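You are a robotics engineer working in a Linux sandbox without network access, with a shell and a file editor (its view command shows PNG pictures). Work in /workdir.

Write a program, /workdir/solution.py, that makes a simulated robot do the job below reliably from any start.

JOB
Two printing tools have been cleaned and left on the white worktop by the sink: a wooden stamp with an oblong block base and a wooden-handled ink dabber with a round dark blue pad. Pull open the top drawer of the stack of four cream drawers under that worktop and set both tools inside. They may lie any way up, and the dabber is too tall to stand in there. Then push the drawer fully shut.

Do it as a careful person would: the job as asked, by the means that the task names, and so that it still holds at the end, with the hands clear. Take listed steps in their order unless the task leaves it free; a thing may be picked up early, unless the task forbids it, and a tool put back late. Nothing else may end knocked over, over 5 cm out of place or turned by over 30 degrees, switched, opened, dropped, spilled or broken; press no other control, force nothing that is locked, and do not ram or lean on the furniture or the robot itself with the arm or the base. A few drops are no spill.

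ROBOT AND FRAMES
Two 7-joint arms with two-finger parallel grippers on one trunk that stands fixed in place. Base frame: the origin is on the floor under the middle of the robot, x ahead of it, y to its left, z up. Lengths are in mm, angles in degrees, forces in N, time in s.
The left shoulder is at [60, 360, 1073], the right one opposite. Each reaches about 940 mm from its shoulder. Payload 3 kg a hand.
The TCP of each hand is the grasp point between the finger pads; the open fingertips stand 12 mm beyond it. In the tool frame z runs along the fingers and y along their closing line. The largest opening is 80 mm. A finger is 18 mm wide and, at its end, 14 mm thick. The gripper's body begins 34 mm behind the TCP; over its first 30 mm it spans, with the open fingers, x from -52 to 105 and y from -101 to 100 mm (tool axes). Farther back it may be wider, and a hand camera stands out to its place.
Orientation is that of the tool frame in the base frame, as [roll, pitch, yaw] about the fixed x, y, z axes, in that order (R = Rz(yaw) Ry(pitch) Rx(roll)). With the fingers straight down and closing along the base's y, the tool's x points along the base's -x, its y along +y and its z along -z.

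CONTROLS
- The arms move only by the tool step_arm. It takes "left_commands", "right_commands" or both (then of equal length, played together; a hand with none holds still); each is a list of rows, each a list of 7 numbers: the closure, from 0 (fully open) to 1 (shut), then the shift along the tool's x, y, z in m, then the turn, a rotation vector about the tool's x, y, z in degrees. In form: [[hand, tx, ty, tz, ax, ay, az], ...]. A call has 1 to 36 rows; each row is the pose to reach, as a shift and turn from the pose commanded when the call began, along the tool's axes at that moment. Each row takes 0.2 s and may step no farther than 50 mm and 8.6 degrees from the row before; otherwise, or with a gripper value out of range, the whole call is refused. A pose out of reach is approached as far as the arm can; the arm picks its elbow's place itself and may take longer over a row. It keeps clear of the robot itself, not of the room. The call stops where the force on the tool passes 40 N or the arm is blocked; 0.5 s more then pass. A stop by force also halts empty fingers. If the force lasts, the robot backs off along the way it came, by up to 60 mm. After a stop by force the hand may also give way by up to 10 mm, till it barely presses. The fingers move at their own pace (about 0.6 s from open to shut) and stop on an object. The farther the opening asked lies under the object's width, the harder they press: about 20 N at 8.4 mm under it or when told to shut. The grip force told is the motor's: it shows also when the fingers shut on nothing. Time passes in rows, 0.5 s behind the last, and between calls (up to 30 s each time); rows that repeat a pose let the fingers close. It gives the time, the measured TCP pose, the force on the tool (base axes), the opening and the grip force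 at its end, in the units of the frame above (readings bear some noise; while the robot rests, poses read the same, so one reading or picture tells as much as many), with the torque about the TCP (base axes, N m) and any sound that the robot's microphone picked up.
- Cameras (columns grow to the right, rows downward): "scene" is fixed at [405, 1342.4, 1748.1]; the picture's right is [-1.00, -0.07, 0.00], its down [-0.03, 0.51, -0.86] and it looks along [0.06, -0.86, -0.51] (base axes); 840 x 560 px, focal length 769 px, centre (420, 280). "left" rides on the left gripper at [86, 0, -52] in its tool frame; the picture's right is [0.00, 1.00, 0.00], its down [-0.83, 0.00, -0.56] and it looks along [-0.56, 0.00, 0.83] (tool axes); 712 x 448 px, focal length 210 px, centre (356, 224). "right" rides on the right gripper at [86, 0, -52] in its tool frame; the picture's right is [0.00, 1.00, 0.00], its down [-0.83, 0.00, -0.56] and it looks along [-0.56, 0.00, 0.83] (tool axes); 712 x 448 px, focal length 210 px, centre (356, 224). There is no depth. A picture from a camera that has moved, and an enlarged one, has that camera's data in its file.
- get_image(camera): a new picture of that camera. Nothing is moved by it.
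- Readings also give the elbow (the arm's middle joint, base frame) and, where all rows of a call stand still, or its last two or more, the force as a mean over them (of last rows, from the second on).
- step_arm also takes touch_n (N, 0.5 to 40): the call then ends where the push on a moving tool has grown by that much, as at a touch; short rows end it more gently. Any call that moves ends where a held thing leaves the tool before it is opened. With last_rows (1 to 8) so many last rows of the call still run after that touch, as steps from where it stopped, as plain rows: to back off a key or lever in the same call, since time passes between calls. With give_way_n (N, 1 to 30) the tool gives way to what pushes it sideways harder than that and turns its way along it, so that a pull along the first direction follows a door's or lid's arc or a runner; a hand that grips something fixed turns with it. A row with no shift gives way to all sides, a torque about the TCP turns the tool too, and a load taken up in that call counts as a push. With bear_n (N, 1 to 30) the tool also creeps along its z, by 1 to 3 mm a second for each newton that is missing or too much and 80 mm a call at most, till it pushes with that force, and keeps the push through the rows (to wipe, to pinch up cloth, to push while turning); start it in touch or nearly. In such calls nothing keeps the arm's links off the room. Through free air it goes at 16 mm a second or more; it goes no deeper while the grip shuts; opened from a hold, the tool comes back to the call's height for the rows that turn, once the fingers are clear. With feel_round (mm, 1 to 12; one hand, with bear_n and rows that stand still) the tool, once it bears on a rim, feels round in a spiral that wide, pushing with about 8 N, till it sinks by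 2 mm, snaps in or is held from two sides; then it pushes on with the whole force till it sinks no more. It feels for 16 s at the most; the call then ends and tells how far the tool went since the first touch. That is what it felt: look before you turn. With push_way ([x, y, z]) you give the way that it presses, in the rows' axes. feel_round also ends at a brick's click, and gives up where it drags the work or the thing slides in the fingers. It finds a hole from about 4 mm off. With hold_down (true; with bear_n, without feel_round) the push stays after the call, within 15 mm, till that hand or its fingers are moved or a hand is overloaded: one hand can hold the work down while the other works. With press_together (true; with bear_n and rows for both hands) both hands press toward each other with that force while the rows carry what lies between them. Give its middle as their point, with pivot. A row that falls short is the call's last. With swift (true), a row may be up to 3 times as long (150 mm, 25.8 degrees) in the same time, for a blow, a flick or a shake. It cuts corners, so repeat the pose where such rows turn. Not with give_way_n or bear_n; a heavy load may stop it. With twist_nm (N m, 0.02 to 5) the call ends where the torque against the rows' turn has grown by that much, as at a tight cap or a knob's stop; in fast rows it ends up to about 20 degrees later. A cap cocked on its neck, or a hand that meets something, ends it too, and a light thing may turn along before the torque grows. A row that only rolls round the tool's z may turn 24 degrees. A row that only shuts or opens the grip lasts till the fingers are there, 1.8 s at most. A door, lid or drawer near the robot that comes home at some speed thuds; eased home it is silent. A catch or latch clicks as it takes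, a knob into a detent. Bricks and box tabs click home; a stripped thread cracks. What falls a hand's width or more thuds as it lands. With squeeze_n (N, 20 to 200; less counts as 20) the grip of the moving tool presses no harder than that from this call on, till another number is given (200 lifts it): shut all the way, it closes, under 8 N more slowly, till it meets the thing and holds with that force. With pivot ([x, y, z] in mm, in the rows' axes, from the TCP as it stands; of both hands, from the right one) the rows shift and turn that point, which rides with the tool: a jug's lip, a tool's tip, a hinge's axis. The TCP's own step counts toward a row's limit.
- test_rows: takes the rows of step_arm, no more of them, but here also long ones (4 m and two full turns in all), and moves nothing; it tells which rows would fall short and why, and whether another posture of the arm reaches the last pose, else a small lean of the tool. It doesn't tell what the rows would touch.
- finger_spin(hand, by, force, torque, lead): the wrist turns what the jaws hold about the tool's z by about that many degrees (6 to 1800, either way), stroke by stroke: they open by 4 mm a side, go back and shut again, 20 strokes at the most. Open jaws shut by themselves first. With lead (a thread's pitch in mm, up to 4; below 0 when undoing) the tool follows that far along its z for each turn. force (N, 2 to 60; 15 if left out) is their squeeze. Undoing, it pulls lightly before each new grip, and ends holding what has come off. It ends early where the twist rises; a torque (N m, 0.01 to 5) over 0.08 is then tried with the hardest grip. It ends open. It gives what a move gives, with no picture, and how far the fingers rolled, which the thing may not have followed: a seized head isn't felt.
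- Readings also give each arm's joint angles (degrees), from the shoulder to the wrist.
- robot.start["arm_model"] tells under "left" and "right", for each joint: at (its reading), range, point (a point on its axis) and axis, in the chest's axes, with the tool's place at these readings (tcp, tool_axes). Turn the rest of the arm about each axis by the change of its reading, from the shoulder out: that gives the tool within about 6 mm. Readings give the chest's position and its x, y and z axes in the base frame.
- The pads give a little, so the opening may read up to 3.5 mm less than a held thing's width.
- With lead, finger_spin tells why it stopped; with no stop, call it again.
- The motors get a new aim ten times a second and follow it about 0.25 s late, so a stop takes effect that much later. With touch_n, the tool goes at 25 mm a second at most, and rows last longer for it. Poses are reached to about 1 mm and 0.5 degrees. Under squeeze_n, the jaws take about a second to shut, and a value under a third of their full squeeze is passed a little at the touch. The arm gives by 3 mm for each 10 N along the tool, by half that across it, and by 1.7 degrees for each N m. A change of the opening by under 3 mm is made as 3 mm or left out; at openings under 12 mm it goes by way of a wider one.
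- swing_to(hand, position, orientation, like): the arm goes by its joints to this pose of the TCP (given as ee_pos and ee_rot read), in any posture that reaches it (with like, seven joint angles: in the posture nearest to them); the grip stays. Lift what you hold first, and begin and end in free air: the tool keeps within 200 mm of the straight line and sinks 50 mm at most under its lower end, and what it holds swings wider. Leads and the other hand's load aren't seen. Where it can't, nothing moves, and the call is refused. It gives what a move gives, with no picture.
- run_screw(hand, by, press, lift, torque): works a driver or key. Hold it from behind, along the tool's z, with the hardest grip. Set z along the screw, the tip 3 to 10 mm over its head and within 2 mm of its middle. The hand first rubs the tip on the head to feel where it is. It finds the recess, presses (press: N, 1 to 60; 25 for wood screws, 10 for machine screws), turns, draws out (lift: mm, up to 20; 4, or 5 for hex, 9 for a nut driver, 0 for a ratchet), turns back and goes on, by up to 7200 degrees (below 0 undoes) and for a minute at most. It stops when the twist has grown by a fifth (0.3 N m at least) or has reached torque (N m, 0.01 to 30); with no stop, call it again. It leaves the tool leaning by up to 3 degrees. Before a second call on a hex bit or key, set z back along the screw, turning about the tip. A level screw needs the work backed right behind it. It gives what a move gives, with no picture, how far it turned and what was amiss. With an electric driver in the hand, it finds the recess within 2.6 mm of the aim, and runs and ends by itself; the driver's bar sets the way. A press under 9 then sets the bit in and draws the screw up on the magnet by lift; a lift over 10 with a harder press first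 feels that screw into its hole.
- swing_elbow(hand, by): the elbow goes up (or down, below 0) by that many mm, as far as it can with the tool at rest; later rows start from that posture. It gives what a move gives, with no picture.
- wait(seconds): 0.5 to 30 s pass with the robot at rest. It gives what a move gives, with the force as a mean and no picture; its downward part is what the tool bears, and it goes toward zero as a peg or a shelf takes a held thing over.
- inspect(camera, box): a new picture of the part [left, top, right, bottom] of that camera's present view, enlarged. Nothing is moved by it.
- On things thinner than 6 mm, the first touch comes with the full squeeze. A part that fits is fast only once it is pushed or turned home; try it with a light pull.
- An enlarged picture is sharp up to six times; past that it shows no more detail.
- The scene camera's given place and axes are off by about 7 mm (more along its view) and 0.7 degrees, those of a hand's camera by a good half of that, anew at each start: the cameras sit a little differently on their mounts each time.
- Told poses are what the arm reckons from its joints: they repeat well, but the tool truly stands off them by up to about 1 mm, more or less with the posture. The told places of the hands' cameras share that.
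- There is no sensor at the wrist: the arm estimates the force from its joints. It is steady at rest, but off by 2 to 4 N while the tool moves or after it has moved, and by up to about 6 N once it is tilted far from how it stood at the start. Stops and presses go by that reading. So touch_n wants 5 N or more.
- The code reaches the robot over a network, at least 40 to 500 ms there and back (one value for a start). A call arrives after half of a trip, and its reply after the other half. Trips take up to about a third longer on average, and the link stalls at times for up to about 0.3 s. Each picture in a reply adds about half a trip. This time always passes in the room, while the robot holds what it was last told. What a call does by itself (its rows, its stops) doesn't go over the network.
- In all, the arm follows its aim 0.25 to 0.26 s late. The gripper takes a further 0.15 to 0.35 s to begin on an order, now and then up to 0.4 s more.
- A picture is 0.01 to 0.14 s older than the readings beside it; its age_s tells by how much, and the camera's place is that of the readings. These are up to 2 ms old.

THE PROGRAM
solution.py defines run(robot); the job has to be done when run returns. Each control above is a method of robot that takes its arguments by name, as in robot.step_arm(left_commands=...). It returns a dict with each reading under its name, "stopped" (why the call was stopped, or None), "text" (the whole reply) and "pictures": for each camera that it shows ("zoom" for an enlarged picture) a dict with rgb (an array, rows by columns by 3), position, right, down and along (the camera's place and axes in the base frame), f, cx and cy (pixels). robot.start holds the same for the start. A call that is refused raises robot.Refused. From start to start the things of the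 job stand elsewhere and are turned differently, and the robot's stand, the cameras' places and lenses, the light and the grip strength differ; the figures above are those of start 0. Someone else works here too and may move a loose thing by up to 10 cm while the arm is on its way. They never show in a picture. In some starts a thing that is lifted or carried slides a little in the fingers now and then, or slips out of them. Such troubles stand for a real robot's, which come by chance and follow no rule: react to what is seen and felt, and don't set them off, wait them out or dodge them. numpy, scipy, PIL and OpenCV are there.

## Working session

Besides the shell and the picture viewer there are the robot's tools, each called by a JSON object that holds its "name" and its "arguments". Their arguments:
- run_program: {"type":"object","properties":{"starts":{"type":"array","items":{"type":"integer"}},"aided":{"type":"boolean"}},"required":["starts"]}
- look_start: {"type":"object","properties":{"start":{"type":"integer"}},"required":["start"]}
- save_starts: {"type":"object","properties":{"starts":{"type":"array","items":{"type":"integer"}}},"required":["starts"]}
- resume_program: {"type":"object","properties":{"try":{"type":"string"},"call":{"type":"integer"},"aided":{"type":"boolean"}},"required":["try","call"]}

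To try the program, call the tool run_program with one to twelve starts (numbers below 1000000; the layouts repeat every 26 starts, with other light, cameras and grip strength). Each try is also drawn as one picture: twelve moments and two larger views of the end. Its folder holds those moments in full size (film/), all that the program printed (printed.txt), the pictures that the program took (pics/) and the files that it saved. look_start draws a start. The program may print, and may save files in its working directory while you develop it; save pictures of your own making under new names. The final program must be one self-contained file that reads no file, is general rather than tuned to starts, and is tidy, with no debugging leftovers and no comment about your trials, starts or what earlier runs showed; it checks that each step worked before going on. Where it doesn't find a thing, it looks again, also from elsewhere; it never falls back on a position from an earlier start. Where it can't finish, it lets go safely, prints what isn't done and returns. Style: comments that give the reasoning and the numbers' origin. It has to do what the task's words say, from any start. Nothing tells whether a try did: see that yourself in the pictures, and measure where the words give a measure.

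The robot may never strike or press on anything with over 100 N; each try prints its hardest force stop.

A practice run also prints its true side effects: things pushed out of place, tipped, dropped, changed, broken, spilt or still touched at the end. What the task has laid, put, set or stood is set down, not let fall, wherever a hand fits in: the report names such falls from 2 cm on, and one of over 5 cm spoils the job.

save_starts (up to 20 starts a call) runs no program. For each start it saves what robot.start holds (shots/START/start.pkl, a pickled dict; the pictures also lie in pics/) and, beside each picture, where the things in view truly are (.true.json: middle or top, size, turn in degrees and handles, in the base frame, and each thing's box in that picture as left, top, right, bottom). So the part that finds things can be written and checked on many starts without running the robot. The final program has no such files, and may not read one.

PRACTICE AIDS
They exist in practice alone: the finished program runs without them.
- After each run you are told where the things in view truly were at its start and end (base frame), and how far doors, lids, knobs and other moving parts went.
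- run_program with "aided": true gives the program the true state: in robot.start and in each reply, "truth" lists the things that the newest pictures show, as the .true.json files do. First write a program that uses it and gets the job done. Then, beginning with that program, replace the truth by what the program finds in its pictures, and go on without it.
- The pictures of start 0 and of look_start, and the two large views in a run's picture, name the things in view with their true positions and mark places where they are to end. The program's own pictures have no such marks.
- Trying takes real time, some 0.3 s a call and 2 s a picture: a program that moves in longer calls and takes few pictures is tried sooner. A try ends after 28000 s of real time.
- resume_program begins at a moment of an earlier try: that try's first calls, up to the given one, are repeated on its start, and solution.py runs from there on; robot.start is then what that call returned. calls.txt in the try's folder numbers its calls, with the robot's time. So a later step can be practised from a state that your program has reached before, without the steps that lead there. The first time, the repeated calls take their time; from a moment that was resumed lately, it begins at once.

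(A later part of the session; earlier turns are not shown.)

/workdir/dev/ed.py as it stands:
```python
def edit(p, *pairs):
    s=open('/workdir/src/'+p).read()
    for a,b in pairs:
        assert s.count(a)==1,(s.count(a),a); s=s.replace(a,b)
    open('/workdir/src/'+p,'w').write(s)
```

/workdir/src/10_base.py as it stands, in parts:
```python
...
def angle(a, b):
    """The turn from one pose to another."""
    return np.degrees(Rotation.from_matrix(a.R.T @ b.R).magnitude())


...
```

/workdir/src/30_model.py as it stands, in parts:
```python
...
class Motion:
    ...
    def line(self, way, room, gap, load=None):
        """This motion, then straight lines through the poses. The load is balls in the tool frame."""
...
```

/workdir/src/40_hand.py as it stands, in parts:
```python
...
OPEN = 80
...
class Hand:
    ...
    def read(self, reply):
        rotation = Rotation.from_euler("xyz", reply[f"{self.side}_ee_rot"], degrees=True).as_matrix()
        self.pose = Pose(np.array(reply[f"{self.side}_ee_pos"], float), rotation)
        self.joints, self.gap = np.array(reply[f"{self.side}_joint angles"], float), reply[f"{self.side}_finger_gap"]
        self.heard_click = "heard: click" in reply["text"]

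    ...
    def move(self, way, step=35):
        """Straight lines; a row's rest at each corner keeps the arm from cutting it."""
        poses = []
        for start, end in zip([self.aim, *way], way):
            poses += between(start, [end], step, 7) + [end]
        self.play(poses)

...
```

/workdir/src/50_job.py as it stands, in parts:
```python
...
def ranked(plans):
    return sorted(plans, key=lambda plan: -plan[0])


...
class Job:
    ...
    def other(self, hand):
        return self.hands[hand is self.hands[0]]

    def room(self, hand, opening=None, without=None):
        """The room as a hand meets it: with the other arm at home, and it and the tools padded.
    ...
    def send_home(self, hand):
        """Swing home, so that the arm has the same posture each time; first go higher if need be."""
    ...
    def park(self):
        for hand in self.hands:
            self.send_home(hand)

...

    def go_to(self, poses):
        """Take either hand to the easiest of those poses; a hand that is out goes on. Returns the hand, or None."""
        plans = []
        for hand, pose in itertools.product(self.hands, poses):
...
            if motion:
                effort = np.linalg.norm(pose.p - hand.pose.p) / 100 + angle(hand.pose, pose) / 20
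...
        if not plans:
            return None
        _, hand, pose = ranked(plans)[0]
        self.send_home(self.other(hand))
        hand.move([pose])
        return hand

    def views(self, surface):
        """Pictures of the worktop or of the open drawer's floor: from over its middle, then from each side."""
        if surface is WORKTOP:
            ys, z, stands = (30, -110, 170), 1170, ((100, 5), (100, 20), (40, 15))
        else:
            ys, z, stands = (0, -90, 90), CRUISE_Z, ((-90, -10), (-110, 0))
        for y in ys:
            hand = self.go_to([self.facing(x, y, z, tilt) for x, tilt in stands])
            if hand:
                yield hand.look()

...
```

{"name": "run_program", "arguments": {"starts": [136,137,138,139,140,141,142,143,144,145,146,147]}}

```text
start 136: the program ran to its end; ended at 224 s after 80 calls; force stops 0; side effects: none; picture: runs/030_start136/film.png
truly, at the start (base frame, mm): top sink unit drawer middle [738.0, 23.0, 788.0], slid to 0.0 (shut 0.0, open 455.0); thank you stamp middle [736.0, -80.0, 945.0], turned 69.0 degrees; ink dabber middle [622.0, -207.0, 957.0], turned 31.0 degrees
truly, at the end (base frame, mm): top sink unit drawer middle [738.0, 23.0, 788.0], slid to 0.0 (shut 0.0, open 455.0); thank you stamp middle [724.0, -64.0, 802.0], turned 69.0 degrees; ink dabber middle [650.0, 105.0, 786.0], turned 98.0 degrees
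truly, parts that move: top sink unit drawer slides from 0 (shut) to 455 (open) mm: 0 at the start, 0 to 297.3 on the way, 0 at the end; second sink unit drawer slides from 0 (shut) to 455 (open) mm: 0 at the start, 0 to 0 on the way, 0 at the end; third sink unit drawer slides from 0 (shut) to 455 (open) mm: 0 at the start, 0 to 0 on the way, 0 at the end
Done: both tools are in the drawer and it is shut.

start 137: the program ran to its end; ended at 229 s after 78 calls; force stops 0; side effects: none; picture: runs/030_start137/film.png
truly, at the start (base frame, mm): top sink unit drawer middle [788.0, -27.0, 788.0], slid to 0.0 (shut 0.0, open 455.0); thank you stamp middle [809.0, -57.0, 945.0], turned 153.0 degrees; ink dabber middle [856.0, -144.0, 957.0], turned 118.0 degrees; plastic cup middle [1010.0, 85.0, 952.0], turned 90.0 degrees
truly, at the end (base frame, mm): top sink unit drawer middle [788.0, -27.0, 788.0], slid to 0.0 (shut 0.0, open 455.0); thank you stamp middle [769.0, -113.0, 802.0], turned -178.0 degrees; ink dabber middle [701.0, 54.0, 786.0], turned 86.0 degrees
truly, parts that move: top sink unit drawer slides from 0 (shut) to 455 (open) mm: 0 at the start, 0 to 295.7 on the way, 0 at the end; second sink unit drawer slides from 0 (shut) to 455 (open) mm: 0 at the start, 0 to 0 on the way, 0 at the end; third sink unit drawer slides from 0 (shut) to 455 (open) mm: 0 at the start, 0 to 0 on the way, 0 at the end
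Done: both tools are in the drawer and it is shut.

start 138: the program ran to its end; ended at 215 s after 78 calls; force stops 0; side effects: none; picture: runs/030_start138/film.png
truly, at the start (base frame, mm): top sink unit drawer middle [738.0, 23.0, 788.0], slid to 0.0 (shut 0.0, open 455.0); thank you stamp middle [571.0, 182.0, 945.0], turned -138.0 degrees; ink dabber middle [693.0, -22.0, 957.0], turned 65.0 degrees
truly, at the end (base frame, mm): top sink unit drawer middle [738.0, 23.0, 788.0], slid to 0.0 (shut 0.0, open 455.0); thank you stamp middle [720.0, -60.0, 802.0], turned -139.0 degrees; ink dabber middle [653.0, 111.0, 786.0], turned 94.0 degrees
truly, parts that move: top sink unit drawer slides from 0 (shut) to 455 (open) mm: 0 at the start, 0 to 297.5 on the way, 0 at the end; second sink unit drawer slides from 0 (shut) to 455 (open) mm: 0 at the start, 0 to 0 on the way, 0 at the end; third sink unit drawer slides from 0 (shut) to 455 (open) mm: 0 at the start, 0 to 0 on the way, 0 at the end
Done: both tools are in the drawer and it is shut.

start 139: the program ran to its end; ended at 234 s after 79 calls; force stops 0; side effects: none; picture: runs/030_start139/film.png
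truly, at the start (base frame, mm): top sink unit drawer middle [739.0, -127.0, 788.0], slid to 0.0 (shut 0.0, open 455.0); thank you stamp middle [708.0, 11.0, 945.0], turned -153.0 degrees; ink dabber middle [818.0, -290.0, 957.0], turned -48.0 degrees
truly, at the end (base frame, mm): top sink unit drawer middle [739.0, -127.0, 788.0], slid to 0.0 (shut 0.0, open 455.0); thank you stamp middle [738.0, -43.0, 802.0], turned -152.0 degrees; ink dabber middle [654.0, -214.0, 786.0], turned -98.0 degrees
truly, parts that move: top sink unit drawer slides from 0 (shut) to 455 (open) mm: 0 at the start, 0 to 295.7 on the way, 0 at the end; second sink unit drawer slides from 0 (shut) to 455 (open) mm: 0 at the start, 0 to 0 on the way, 0 at the end; third sink unit drawer slides from 0 (shut) to 455 (open) mm: 0 at the start, 0 to 0 on the way, 0 at the end
Done: both tools are in the drawer and it is shut.

start 140: the program ran to its end; ended at 225 s after 88 calls; force stops 0; side effects: none; picture: runs/030_start140/film.png
truly, at the start (base frame, mm): top sink unit drawer middle [738.0, 73.0, 788.0], slid to 0.0 (shut 0.0, open 455.0); thank you stamp middle [529.0, -7.0, 945.0], turned 57.0 degrees; ink dabber middle [551.0, -93.0, 957.0], turned 71.0 degrees
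truly, at the end (base frame, mm): top sink unit drawer middle [738.0, 73.0, 788.0], slid to 0.0 (shut 0.0, open 455.0); thank you stamp middle [735.0, -14.0, 802.0], turned 72.0 degrees; ink dabber middle [647.0, 155.0, 786.0], turned 94.0 degrees
truly, parts that move: top sink unit drawer slides from 0 (shut) to 455 (open) mm: 0 at the start, 0 to 295 on the way, 0 at the end; second sink unit drawer slides from 0 (shut) to 455 (open) mm: 0 at the start, 0 to 0 on the way, 0 at the end; third sink unit drawer slides from 0 (shut) to 455 (open) mm: 0 at the start, 0 to 0 on the way, 0 at the end
Looking again: the ink dabber is 63 mm from where it was seen.
Done: both tools are in the drawer and it is shut.

start 141: the program ran to its end; ended at 240 s after 81 calls; force stops 0; side effects: none; picture: runs/030_start141/film.png
truly, at the start (base frame, mm): top sink unit drawer middle [788.0, -177.0, 788.0], slid to 0.0 (shut 0.0, open 455.0); thank you stamp middle [883.0, 39.0, 945.0], turned 1.0 degrees; ink dabber middle [796.0, 11.0, 957.0], turned -126.0 degrees
truly, at the end (base frame, mm): top sink unit drawer middle [788.0, -177.0, 788.0], slid to 0.0 (shut 0.0, open 455.0); thank you stamp middle [739.0, -259.0, 802.0], turned -42.0 degrees
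truly, parts that move: top sink unit drawer slides from 0 (shut) to 455 (open) mm: 0 at the start, 0 to 293.7 on the way, 0 at the end; second sink unit drawer slides from 0 (shut) to 455 (open) mm: 0 at the start, 0 to 0 on the way, 0 at the end; third sink unit drawer slides from 0 (shut) to 455 (open) mm: 0 at the start, 0 to 0 on the way, 0 at the end; tap lever turns from 0 (shut) to 40 (open) degrees: -0 at the start, -0 to -0 on the way, -0 at the end; tap spout turns from 0 (shut) to 60 (open) degrees: 0 at the start, 0 to 0 on the way, 0 at the end
Done: both tools are in the drawer and it is shut.

start 142: the program ran to its end; ended at 219 s after 79 calls; force stops 0; side effects: none; picture: runs/030_start142/film.png
truly, at the start (base frame, mm): top sink unit drawer middle [788.0, -27.0, 788.0], slid to 0.0 (shut 0.0, open 455.0); thank you stamp middle [583.0, 102.0, 945.0], turned 81.0 degrees; ink dabber middle [673.0, -20.0, 957.0], turned -77.0 degrees
truly, at the end (base frame, mm): top sink unit drawer middle [788.0, -27.0, 788.0], slid to 0.0 (shut 0.0, open 455.0); thank you stamp middle [788.0, -116.0, 802.0], turned 81.0 degrees; ink dabber middle [700.0, 55.0, 786.0], turned -92.0 degrees
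truly, parts that move: top sink unit drawer slides from 0 (shut) to 455 (open) mm: 0 at the start, 0 to 297.3 on the way, 0 at the end; second sink unit drawer slides from 0 (shut) to 455 (open) mm: 0 at the start, 0 to 0 on the way, 0 at the end; third sink unit drawer slides from 0 (shut) to 455 (open) mm: 0 at the start, 0 to 0 on the way, 0 at the end
Done: both tools are in the drawer and it is shut.

start 143: the program ran to its end; ended at 233 s after 79 calls; force stops 0; side effects: none; picture: runs/030_start143/film.png
truly, at the start (base frame, mm): top sink unit drawer middle [738.0, -127.0, 788.0], slid to 0.0 (shut 0.0, open 455.0); thank you stamp middle [859.0, 104.0, 945.0], turned -70.0 degrees; ink dabber middle [749.0, -170.0, 957.0], turned 57.0 degrees; plastic cup middle [960.0, 86.0, 952.0], turned 90.0 degrees
truly, at the end (base frame, mm): top sink unit drawer middle [738.0, -127.0, 788.0], slid to 0.0 (shut 0.0, open 455.0); thank you stamp middle [741.0, -216.0, 802.0], turned -101.0 degrees; ink dabber middle [653.0, -218.0, 786.0], turned 95.0 degrees
truly, parts that move: top sink unit drawer slides from 0 (shut) to 455 (open) mm: 0 at the start, 0 to 294.3 on the way, 0 at the end; second sink unit drawer slides from 0 (shut) to 455 (open) mm: 0 at the start, 0 to 0 on the way, 0 at the end; third sink unit drawer slides from 0 (shut) to 455 (open) mm: 0 at the start, 0 to 0 on the way, 0 at the end; tap lever turns from 0 (shut) to 40 (open) degrees: -0 at the start, -0 to -0 on the way, -0 at the end; tap spout turns from 0 (shut) to 60 (open) degrees: 0 at the start, 0 to 0 on the way, 0 at the end
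Done: both tools are in the drawer and it is shut.

start 144: the program ran to its end; ended at 212 s after 79 calls; force stops 0; side effects: none; picture: runs/030_start144/film.png
truly, at the start (base frame, mm): top sink unit drawer middle [738.0, 23.0, 788.0], slid to 0.0 (shut 0.0, open 455.0); thank you stamp middle [644.0, 149.0, 945.0], turned 160.0 degrees; ink dabber middle [681.0, -23.0, 957.0], turned -119.0 degrees
truly, at the end (base frame, mm): top sink unit drawer middle [738.0, 23.0, 788.0], slid to -0.0 (shut 0.0, open 455.0); thank you stamp middle [740.0, -65.0, 802.0], turned 160.0 degrees; ink dabber middle [653.0, 106.0, 786.0], turned -86.0 degrees
truly, parts that move: top sink unit drawer slides from 0 (shut) to 455 (open) mm: 0 at the start, 0 to 296.7 on the way, -0 at the end; second sink unit drawer slides from 0 (shut) to 455 (open) mm: 0 at the start, 0 to 0 on the way, 0 at the end; third sink unit drawer slides from 0 (shut) to 455 (open) mm: 0 at the start, 0 to 0 on the way, 0 at the end
Done: both tools are in the drawer and it is shut.

start 145: the program ran to its end; ended at 99 s after 37 calls; force stops 0; side effects: none; picture: runs/030_start145/film.png
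truly, at the start (base frame, mm): top sink unit drawer middle [503.0, -541.0, 788.0], slid to 0.0 (shut 0.0, open 455.0); thank you stamp middle [578.0, -437.0, 945.0], turned -76.0 degrees; ink dabber middle [596.0, -605.0, 957.0], turned -48.0 degrees; washing-up liquid middle [580.0, -834.0, 1022.0], turned -135.0 degrees
truly, at the end (base frame, mm): top sink unit drawer middle [503.0, -541.0, 788.0], slid to 0.1 (shut 0.0, open 455.0); thank you stamp middle [578.0, -437.0, 945.0], turned -76.0 degrees; ink dabber middle [596.0, -605.0, 957.0], turned -48.0 degrees
truly, parts that move: top sink unit drawer slides from 0 (shut) to 455 (open) mm: 0 at the start, 0 to 80.2 on the way, 0.1 at the end; second sink unit drawer slides from 0 (shut) to 455 (open) mm: 0 at the start, 0 to 0 on the way, 0 at the end; third sink unit drawer slides from 0 (shut) to 455 (open) mm: 0 at the start, 0 to 0 on the way, 0 at the end
Giving up: the drawer meets the robot's platform after 80 mm, and the tools do not fit through the 22 mm that this leaves open.
Not done: the stamp is not put away; the ink dabber is not put away.

start 146: the program ran to its end; ended at 227 s after 79 calls; force stops 0; side effects: none; picture: runs/030_start146/film.png
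truly, at the start (base frame, mm): top sink unit drawer middle [788.0, -77.0, 788.0], slid to 0.0 (shut 0.0, open 455.0); thank you stamp middle [816.0, 7.0, 945.0], turned -89.0 degrees; ink dabber middle [795.0, -100.0, 957.0], turned -121.0 degrees
truly, at the end (base frame, mm): top sink unit drawer middle [788.0, -77.0, 788.0], slid to 0.1 (shut 0.0, open 455.0); thank you stamp middle [788.0, -161.0, 802.0], turned -119.0 degrees; ink dabber middle [703.0, -160.0, 786.0], turned -85.0 degrees
truly, parts that move: top sink unit drawer slides from 0 (shut) to 455 (open) mm: 0 at the start, 0 to 296.1 on the way, 0.1 at the end; second sink unit drawer slides from 0 (shut) to 455 (open) mm: 0 at the start, 0 to 0 on the way, 0 at the end; third sink unit drawer slides from 0 (shut) to 455 (open) mm: 0 at the start, 0 to 0 on the way, 0 at the end
Done: both tools are in the drawer and it is shut.

start 147: the program ran to its end; ended at 225 s after 79 calls; force stops 0; side effects: none; picture: runs/030_start147/film.png
truly, at the start (base frame, mm): top sink unit drawer middle [838.0, -127.0, 788.0], slid to 0.0 (shut 0.0, open 455.0); thank you stamp middle [724.0, 75.0, 945.0], turned -47.0 degrees; ink dabber middle [748.0, -212.0, 957.0], turned -38.0 degrees
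truly, at the end (base frame, mm): top sink unit drawer middle [838.0, -127.0, 788.0], slid to 0.0 (shut 0.0, open 455.0); thank you stamp middle [807.0, -214.0, 802.0], turned -47.0 degrees; ink dabber middle [753.0, -43.0, 786.0], turned -99.0 degrees
truly, parts that move: top sink unit drawer slides from 0 (shut) to 455 (open) mm: 0 at the start, 0 to 295.2 on the way, 0 at the end; second sink unit drawer slides from 0 (shut) to 455 (open) mm: 0 at the start, 0 to 0 on the way, 0 at the end; third sink unit drawer slides from 0 (shut) to 455 (open) mm: 0 at the start, 0 to 0 on the way, 0 at the end
Done: both tools are in the drawer and it is shut.
```

View /workdir/runs/029_start128/film.png

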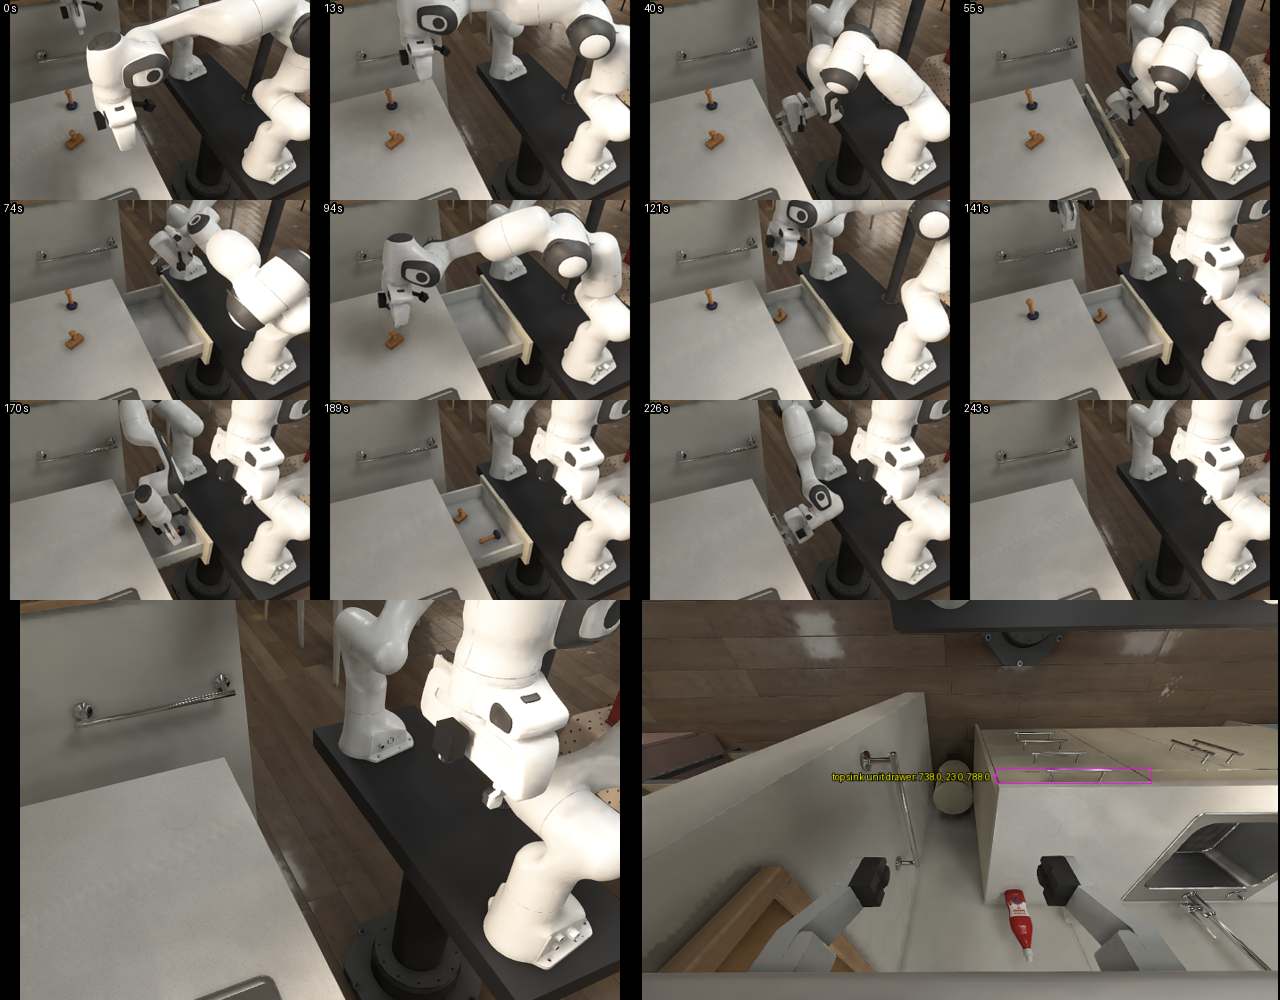

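```bash
cd /workdir && ls runs/030_start141/pics | grep png; ls runs/030_start141/film
```

```text
000_left.png
000_right.png
000_scene.png
006_right.png
039_left.png
041_left.png
056_left.png
062_left.png
064_left.png
083_right.png
00_0s.png
01_13s.png
02_38s.png
03_53s.png
04_68s.png
05_95s.png
06_114s.png
07_141s.png
08_162s.png
09_183s.png
10_222s.png
11_240s.png
```

{"name": "run_program", "arguments": {"starts": [148,149,150,151,152,153,154,155]}}

```text
start 148: the program ran to its end; ended at 208 s after 73 calls; force stops 0; side effects: none; picture: runs/031_start148/film.png
truly, at the start (base frame, mm): top sink unit drawer middle [538.0, -506.0, 788.0], slid to 0.0 (shut 0.0, open 455.0); thank you stamp middle [599.0, -391.0, 945.0], turned -55.0 degrees; ink dabber middle [445.0, -610.0, 957.0], turned -104.0 degrees; washing-up liquid middle [615.0, -799.0, 1022.0], turned -135.0 degrees; plastic cup middle [793.0, -565.0, 952.0], turned 45.0 degrees
truly, at the end (base frame, mm): top sink unit drawer middle [538.0, -506.0, 788.0], slid to 0.0 (shut 0.0, open 455.0); thank you stamp middle [595.0, -327.0, 783.0], turned 68.0 degrees; ink dabber middle [472.0, -706.0, 957.0], turned -96.0 degrees
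truly, parts that move: top sink unit drawer slides from 0 (shut) to 455 (open) mm: 0 at the start, 0 to 95.5 on the way, 0 at the end; second sink unit drawer slides from 0 (shut) to 455 (open) mm: 0 at the start, 0 to 0 on the way, 0 at the end; third sink unit drawer slides from 0 (shut) to 455 (open) mm: 0 at the start, 0 to 0 on the way, 0 at the end
Looking again: the ink dabber is 98 mm from where it was seen.
Not done: the ink dabber was not found.

start 149: the program ran to its end; ended at 211 s after 79 calls; force stops 0; side effects: none; picture: runs/031_start149/film.png
truly, at the start (base frame, mm): top sink unit drawer middle [738.0, -77.0, 788.0], slid to 0.0 (shut 0.0, open 455.0); thank you stamp middle [589.0, 104.0, 945.0], turned -156.0 degrees; ink dabber middle [651.0, -133.0, 957.0], turned -162.0 degrees
truly, at the end (base frame, mm): top sink unit drawer middle [738.0, -77.0, 788.0], slid to -0.0 (shut 0.0, open 455.0); thank you stamp middle [738.0, -165.0, 802.0], turned -157.0 degrees; ink dabber middle [650.0, 3.0, 786.0], turned -75.0 degrees
truly, parts that move: top sink unit drawer slides from 0 (shut) to 455 (open) mm: 0 at the start, 0 to 295.9 on the way, -0 at the end; second sink unit drawer slides from 0 (shut) to 455 (open) mm: 0 at the start, 0 to 0 on the way, 0 at the end; third sink unit drawer slides from 0 (shut) to 455 (open) mm: 0 at the start, 0 to 0 on the way, 0 at the end
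Done: both tools are in the drawer and it is shut.

start 150: the program ran to its end; ended at 98 s after 37 calls; force stops 0; side effects: none; picture: runs/031_start150/film.png
truly, at the start (base frame, mm): top sink unit drawer middle [503.0, -541.0, 788.0], slid to 0.0 (shut 0.0, open 455.0); thank you stamp middle [605.0, -334.0, 945.0], turned 150.0 degrees; ink dabber middle [487.0, -363.0, 957.0], turned -177.0 degrees; plastic cup middle [660.0, -589.0, 952.0], turned 45.0 degrees
truly, at the end (base frame, mm): top sink unit drawer middle [503.0, -541.0, 788.0], slid to 0.1 (shut 0.0, open 455.0); thank you stamp middle [605.0, -334.0, 945.0], turned 150.0 degrees; ink dabber middle [487.0, -363.0, 957.0], turned -177.0 degrees
truly, parts that move: top sink unit drawer slides from 0 (shut) to 455 (open) mm: 0 at the start, 0 to 80.3 on the way, 0.1 at the end; second sink unit drawer slides from 0 (shut) to 455 (open) mm: 0 at the start, 0 to 0 on the way, 0 at the end; third sink unit drawer slides from 0 (shut) to 455 (open) mm: 0 at the start, 0 to 0 on the way, 0 at the end
Giving up: the drawer meets the robot's platform after 80 mm, and the tools do not fit through the 22 mm that this leaves open.
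Not done: the stamp is not put away; the ink dabber is not put away.

start 151: the program ran to its end; ended at 240 s after 85 calls; force stops 0; side effects: none; picture: runs/031_start151/film.png
truly, at the start (base frame, mm): top sink unit drawer middle [838.0, -27.0, 788.0], slid to 0.0 (shut 0.0, open 455.0); thank you stamp middle [796.0, 33.0, 945.0], turned 86.0 degrees; ink dabber middle [705.0, -31.0, 957.0], turned -58.0 degrees
truly, at the end (base frame, mm): top sink unit drawer middle [838.0, -27.0, 788.0], slid to 0.1 (shut 0.0, open 455.0); thank you stamp middle [838.0, 60.0, 802.0], turned 86.0 degrees; ink dabber middle [751.0, -107.0, 786.0], turned -91.0 degrees
truly, parts that move: top sink unit drawer slides from 0 (shut) to 455 (open) mm: 0 at the start, 0 to 296.4 on the way, 0.1 at the end; second sink unit drawer slides from 0 (shut) to 455 (open) mm: 0 at the start, 0 to 0 on the way, 0 at the end; third sink unit drawer slides from 0 (shut) to 455 (open) mm: 0 at the start, 0 to 0 on the way, 0 at the end
Looking again: the ink dabber is 54 mm from where it was seen.
Done: both tools are in the drawer and it is shut.

start 152: the program ran to its end; ended at 231 s after 86 calls; force stops 0; side effects: none; picture: runs/031_start152/film.png
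truly, at the start (base frame, mm): top sink unit drawer middle [788.0, -77.0, 788.0], slid to 0.0 (shut 0.0, open 455.0); thank you stamp middle [600.0, -110.0, 945.0], turned -154.0 degrees; ink dabber middle [620.0, -298.0, 957.0], turned -147.0 degrees; plastic cup middle [940.0, 0.0, 952.0], turned 90.0 degrees
truly, at the end (base frame, mm): top sink unit drawer middle [788.0, -77.0, 788.0], slid to 0.2 (shut 0.0, open 455.0); thank you stamp middle [773.0, -161.0, 802.0], turned -154.0 degrees; ink dabber middle [701.0, 9.0, 786.0], turned -73.0 degrees
truly, parts that move: top sink unit drawer slides from 0 (shut) to 455 (open) mm: 0 at the start, 0 to 295.6 on the way, 0.2 at the end; second sink unit drawer slides from 0 (shut) to 455 (open) mm: 0 at the start, 0 to 0 on the way, 0 at the end; third sink unit drawer slides from 0 (shut) to 455 (open) mm: 0 at the start, 0 to 0 on the way, 0 at the end
Looking again: the ink dabber is 74 mm from where it was seen.
Done: both tools are in the drawer and it is shut.

start 153: the program ran to its end; ended at 220 s after 79 calls; force stops 0; side effects: none; picture: runs/031_start153/film.png
truly, at the start (base frame, mm): top sink unit drawer middle [838.0, -127.0, 788.0], slid to 0.0 (shut 0.0, open 455.0); thank you stamp middle [799.0, 147.0, 945.0], turned 145.0 degrees; ink dabber middle [765.0, -163.0, 957.0], turned 42.0 degrees
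truly, at the end (base frame, mm): top sink unit drawer middle [838.0, -127.0, 788.0], slid to 0.1 (shut 0.0, open 455.0); thank you stamp middle [825.0, -212.0, 802.0], turned 115.0 degrees; ink dabber middle [754.0, -42.0, 786.0], turned 99.0 degrees
truly, parts that move: top sink unit drawer slides from 0 (shut) to 455 (open) mm: 0 at the start, 0 to 295.9 on the way, 0.1 at the end; second sink unit drawer slides from 0 (shut) to 455 (open) mm: 0 at the start, 0 to 0 on the way, 0 at the end; third sink unit drawer slides from 0 (shut) to 455 (open) mm: 0 at the start, 0 to 0 on the way, 0 at the end; tap spout turns from 0 (shut) to 60 (open) degrees: 0 at the start, 0 to 0 on the way, 0 at the end; tap lever turns from 0 (shut) to 40 (open) degrees: -0 at the start, -0 to -0 on the way, -0 at the end
Done: both tools are in the drawer and it is shut.

start 154: the program ran to its end; ended at 217 s after 78 calls; force stops 0; side effects: none; picture: runs/031_start154/film.png
truly, at the start (base frame, mm): top sink unit drawer middle [738.0, 23.0, 788.0], slid to 0.0 (shut 0.0, open 455.0); thank you stamp middle [734.0, 90.0, 945.0], turned -152.0 degrees; ink dabber middle [709.0, -112.0, 957.0], turned 68.0 degrees; washing-up liquid middle [1000.0, -130.0, 1022.0], turned -90.0 degrees
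truly, at the end (base frame, mm): top sink unit drawer middle [738.0, 23.0, 788.0], slid to 0.0 (shut 0.0, open 455.0); thank you stamp middle [737.0, -65.0, 802.0], turned -151.0 degrees; ink dabber middle [652.0, 104.0, 786.0], turned 94.0 degrees
truly, parts that move: top sink unit drawer slides from 0 (shut) to 455 (open) mm: 0 at the start, 0 to 295.4 on the way, 0 at the end; second sink unit drawer slides from 0 (shut) to 455 (open) mm: 0 at the start, 0 to 0 on the way, 0 at the end; third sink unit drawer slides from 0 (shut) to 455 (open) mm: 0 at the start, 0 to 0 on the way, 0 at the end
Done: both tools are in the drawer and it is shut.

start 155: the program ran to its end; ended at 220 s after 80 calls; force stops 0; side effects: none; picture: runs/031_start155/film.png
truly, at the start (base frame, mm): top sink unit drawer middle [753.0, 362.0, 788.0], slid to 0.0 (shut 0.0, open 455.0); thank you stamp middle [548.0, 289.0, 945.0], turned -64.0 degrees; ink dabber middle [804.0, 95.0, 957.0], turned -144.0 degrees; plastic cup middle [936.0, 493.0, 952.0], turned 135.0 degrees
truly, at the end (base frame, mm): top sink unit drawer middle [753.0, 362.0, 788.0], slid to -0.0 (shut 0.0, open 455.0); thank you stamp middle [806.0, 290.0, 802.0], turned -94.0 degrees; ink dabber middle [621.0, 345.0, 786.0], turned 90.0 degrees
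truly, parts that move: top sink unit drawer slides from 0 (shut) to 455 (open) mm: 0 at the start, 0 to 296.7 on the way, -0 at the end; second sink unit drawer slides from 0 (shut) to 455 (open) mm: 0 at the start, 0 to 0 on the way, 0 at the end; third sink unit drawer slides from 0 (shut) to 455 (open) mm: 0 at the start, 0 to 0 on the way, 0 at the end
Done: both tools are in the drawer and it is shut.
```

```bash
cd /workdir && ls runs/031_start148/pics | grep png; cat runs/031_start148/calls.txt | cut -c1-150 | sed -n 1,80p; python - <<'EOF'
from PIL import Image, ImageDraw
import glob
fs=[f for f in sorted(glob.glob('/workdir/runs/031_start148/pics/*.png')) if 'scene' not in f]
W,H=534,336; im=Image.new('RGB',(W*3,H*((len(fs)+2)//3)))
for i,f in enumerate(fs):
    p=Image.open(f).convert('RGB').resize((W,H)); ImageDraw.Draw(p).text((4,4),f.split('/')[-1],fill=(255,255,0)); im.paste(p,(i%3*W,i//3*H))
im.save('/workdir/dev/s148.png')
EOF
```

```text
000_left.png
000_right.png
000_scene.png
005_right.png
046_right.png
048_right.png
057_right.png
060_right.png
1 8.2 s step_arm
2 10.5 s step_arm
3 13.0 s step_arm
4 13.3 s get_image
5 22.7 s swing_to
6 25.3 s step_arm
7 27.4 s swing_to
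8 29.6 s swing_to
9 33.6 s step_arm
10 37.2 s step_arm
11 40.2 s step_arm
12 41.6 s step_arm
13 44.8 s step_arm
14 49.1 s step_arm
15 50.9 s step_arm
16 55.8 s step_arm
17 56.1 s test_rows
18 57.5 s step_arm
19 59.7 s swing_to
20 61.9 s swing_to
21 63.9 s step_arm
22 66.9 s step_arm
23 72.5 s step_arm
24 74.0 s step_arm
25 77.3 s step_arm
26 81.1 s step_arm
27 85.0 s step_arm
28 87.0 s step_arm
29 88.8 s swing_to
30 90.5 s swing_to
31 100.7 s step_arm
32 101.0 s get_image
33 103.8 s step_arm
34 104.1 s get_image
35 104.8 s test_rows
36 107.2 s step_arm
37 109.4 s swing_to
38 111.4 s swing_to
39 113.4 s swing_to
40 119.2 s step_arm
41 119.5 s get_image
42 122.4 s step_arm
43 122.7 s get_image
44 124.2 s step_arm
45 128.8 s step_arm
46 130.3 s step_arm
47 131.9 s step_arm
48 138.1 s step_arm
49 146.1 s step_arm
50 151.1 s step_arm
51 153.0 s step_arm
52 155.2 s step_arm
53 155.5 s test_rows
54 158.7 s step_arm
55 160.7 s step_arm
56 162.9 s swing_to
57 164.8 s swing_to
58 167.8 s step_arm
59 169.8 s swing_to
60 172.0 s swing_to
61 175.8 s step_arm
62 179.3 s step_arm
63 182.9 s step_arm
64 184.3 s step_arm
65 187.6 s step_arm
66 192.3 s step_arm
67 194.9 s step_arm
68 200.1 s step_arm
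69 200.4 s test_rows
70 201.8 s step_arm
71 204.0 s swing_to
72 206.1 s swing_to
73 208.3 s step_arm
```

View /workdir/dev/s148.png

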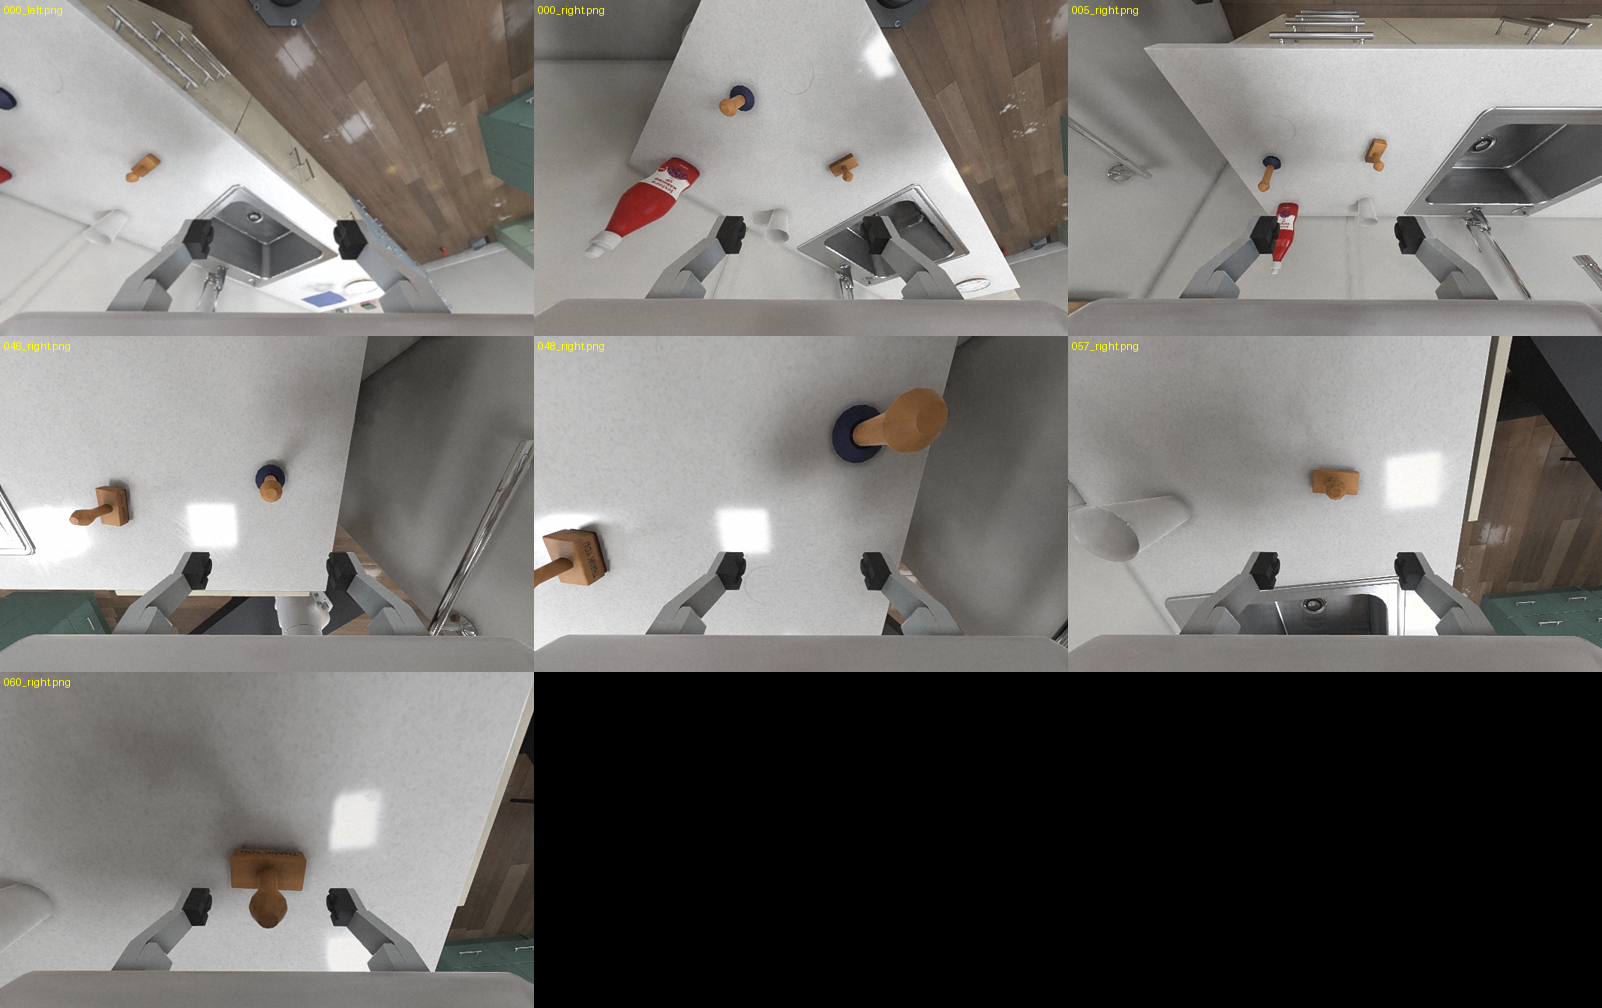

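View /workdir/runs/030_start141/pics/083_right.png

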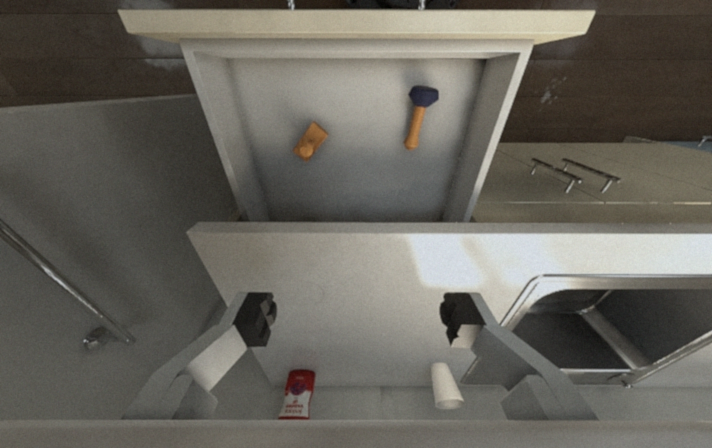

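```bash
cd /workdir && cat > /tmp/e.py <<'EOF'
import sys; sys.path.insert(0,'/workdir/dev')
from ed import edit
s=open('/workdir/src/50_job.py').read()
i=s.index('    def go_to(self, poses):'); j=s.index('    def views(self, surface):')
s=s[:i]+'''    def go_to(self, poses):
        """Take either hand to the easiest of those poses. Returns the hand, or None.

        A hand that is out goes on from there; if its wrist is wound too far for that, it goes home first."""
        for _ in range(2):
            plans = []
            for hand, pose in itertools.product(self.hands, poses):
                motion = hand.motion().line([pose], self.room(hand), OPEN)
                if motion:
                    effort = np.linalg.norm(pose.p - hand.pose.p) / 100 + angle(hand.pose, pose) / 20
                    plans.append((motion.merit - effort, hand, pose))
            if plans:
                _, hand, pose = ranked(plans)[0]
                self.send_home(self.other(hand))
                hand.move([pose])
                return hand
            self.park()
        return None

'''+s[j:]
open('/workdir/src/50_job.py','w').write(s)
EOF
python /tmp/e.py && ./build.sh final && cat dev/tp2.py
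```

```text
import os,sys,time,glob; sys.path.insert(0,'dev')
import geo
exec(''.join(open(f).read() for f in sorted(glob.glob('src/*.py'))))
np.set_printoptions(precision=0,suppress=True,linewidth=200)
class Fake: pass
def hp(s, P): 
    c = s.cabinet.inverse() @ P
    return f'{c.p} h{bearing(np.cross(c.R[:,1],Z)):.0f} t{np.degrees(np.arctan2(-c.R[2,0],-c.R[2,2])):.0f}'
def fmove(self,way,step=0):
    for p in between(self.aim,way,25,10):
        q=self.arm.solve(p,self.joints); assert q is not None; self.joints=q
    if way: self.aim=self.pose=way[-1]
Hand.move=fmove
def fswing(self,q): self.joints=q;self.aim=self.pose=self.arm.chain(q)[0]
Hand.swing=fswing
Hand.reaches=lambda s,w: True
def setup(s):
    d,T=geo.load(s);o,u,vv=geo.cab(T);r=Fake();r.start=d;j=Job(r);j.cabinet=flat_pose(o[0],o[1],bearing(u))
    for sh,n in ((DABBER,'ink dabber'),(STAMP,'thank you stamp')):
        j.tools[sh.name]=Sighting(sh,flat_pose(*T[n]['centre'][:2],T[n]['yaw']).shifted(910*Z),True,910,1)
    return j
def fwd(j,p): return f'{p.grip.hand.side} {p.grip[1:]} {p.gate} {p.opening} m{p.merit-p.opening/4:.0f}'
if __name__=='__main__':
  for s in map(int,sys.argv[1:]):
    j=setup(s);t=time.time()
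    j.choose_homes();print(s,'homes',*[h.aim.p[:2] for h in j.hands],end=' ')
    p=j.plan_slides(OPENINGS);print(len(p),p and fwd(j,p[0]),f'{time.time()-t:.1f}s')
    if not p: continue
    j.opening=p[0].opening-1.
    left=dict(j.tools) if not os.environ.get('NOT') else {}
    while left:
        t=time.time();pk=j.plan_pick(list(left.values()))
        if not pk: print('    NO GRASP');break
        hand,se,g=pk.hand,pk.seen,pk.grasp;hand.move(j.way_to_grasp(g));held=g.inverse()@se.pose
        pl=j.plan_setting(hand,hand.motion(),se,held,j.drawer_floor())
        print('    ',se.shape.name,hand.side,round(pk.merit),hp(j,g),'->',pl and (round(pl.merit),round(pl.way[0].p[2]-g.p[2]),hp(j,pl.ending[-1])),f'{time.time()-t:.1f}s',flush=True)
        del left[se.shape.name]
        if pl: j.tools[se.shape.name]=Sighting(se.shape,pl.ending[-1]@held,True,768,1);hand.move(pl.way)
        j.send_home(hand)
    t=time.time();p=j.plan_slides([0]);print('     shut',len(p),p and fwd(j,p[0]),f'{time.time()-t:.1f}s',flush=True)
```

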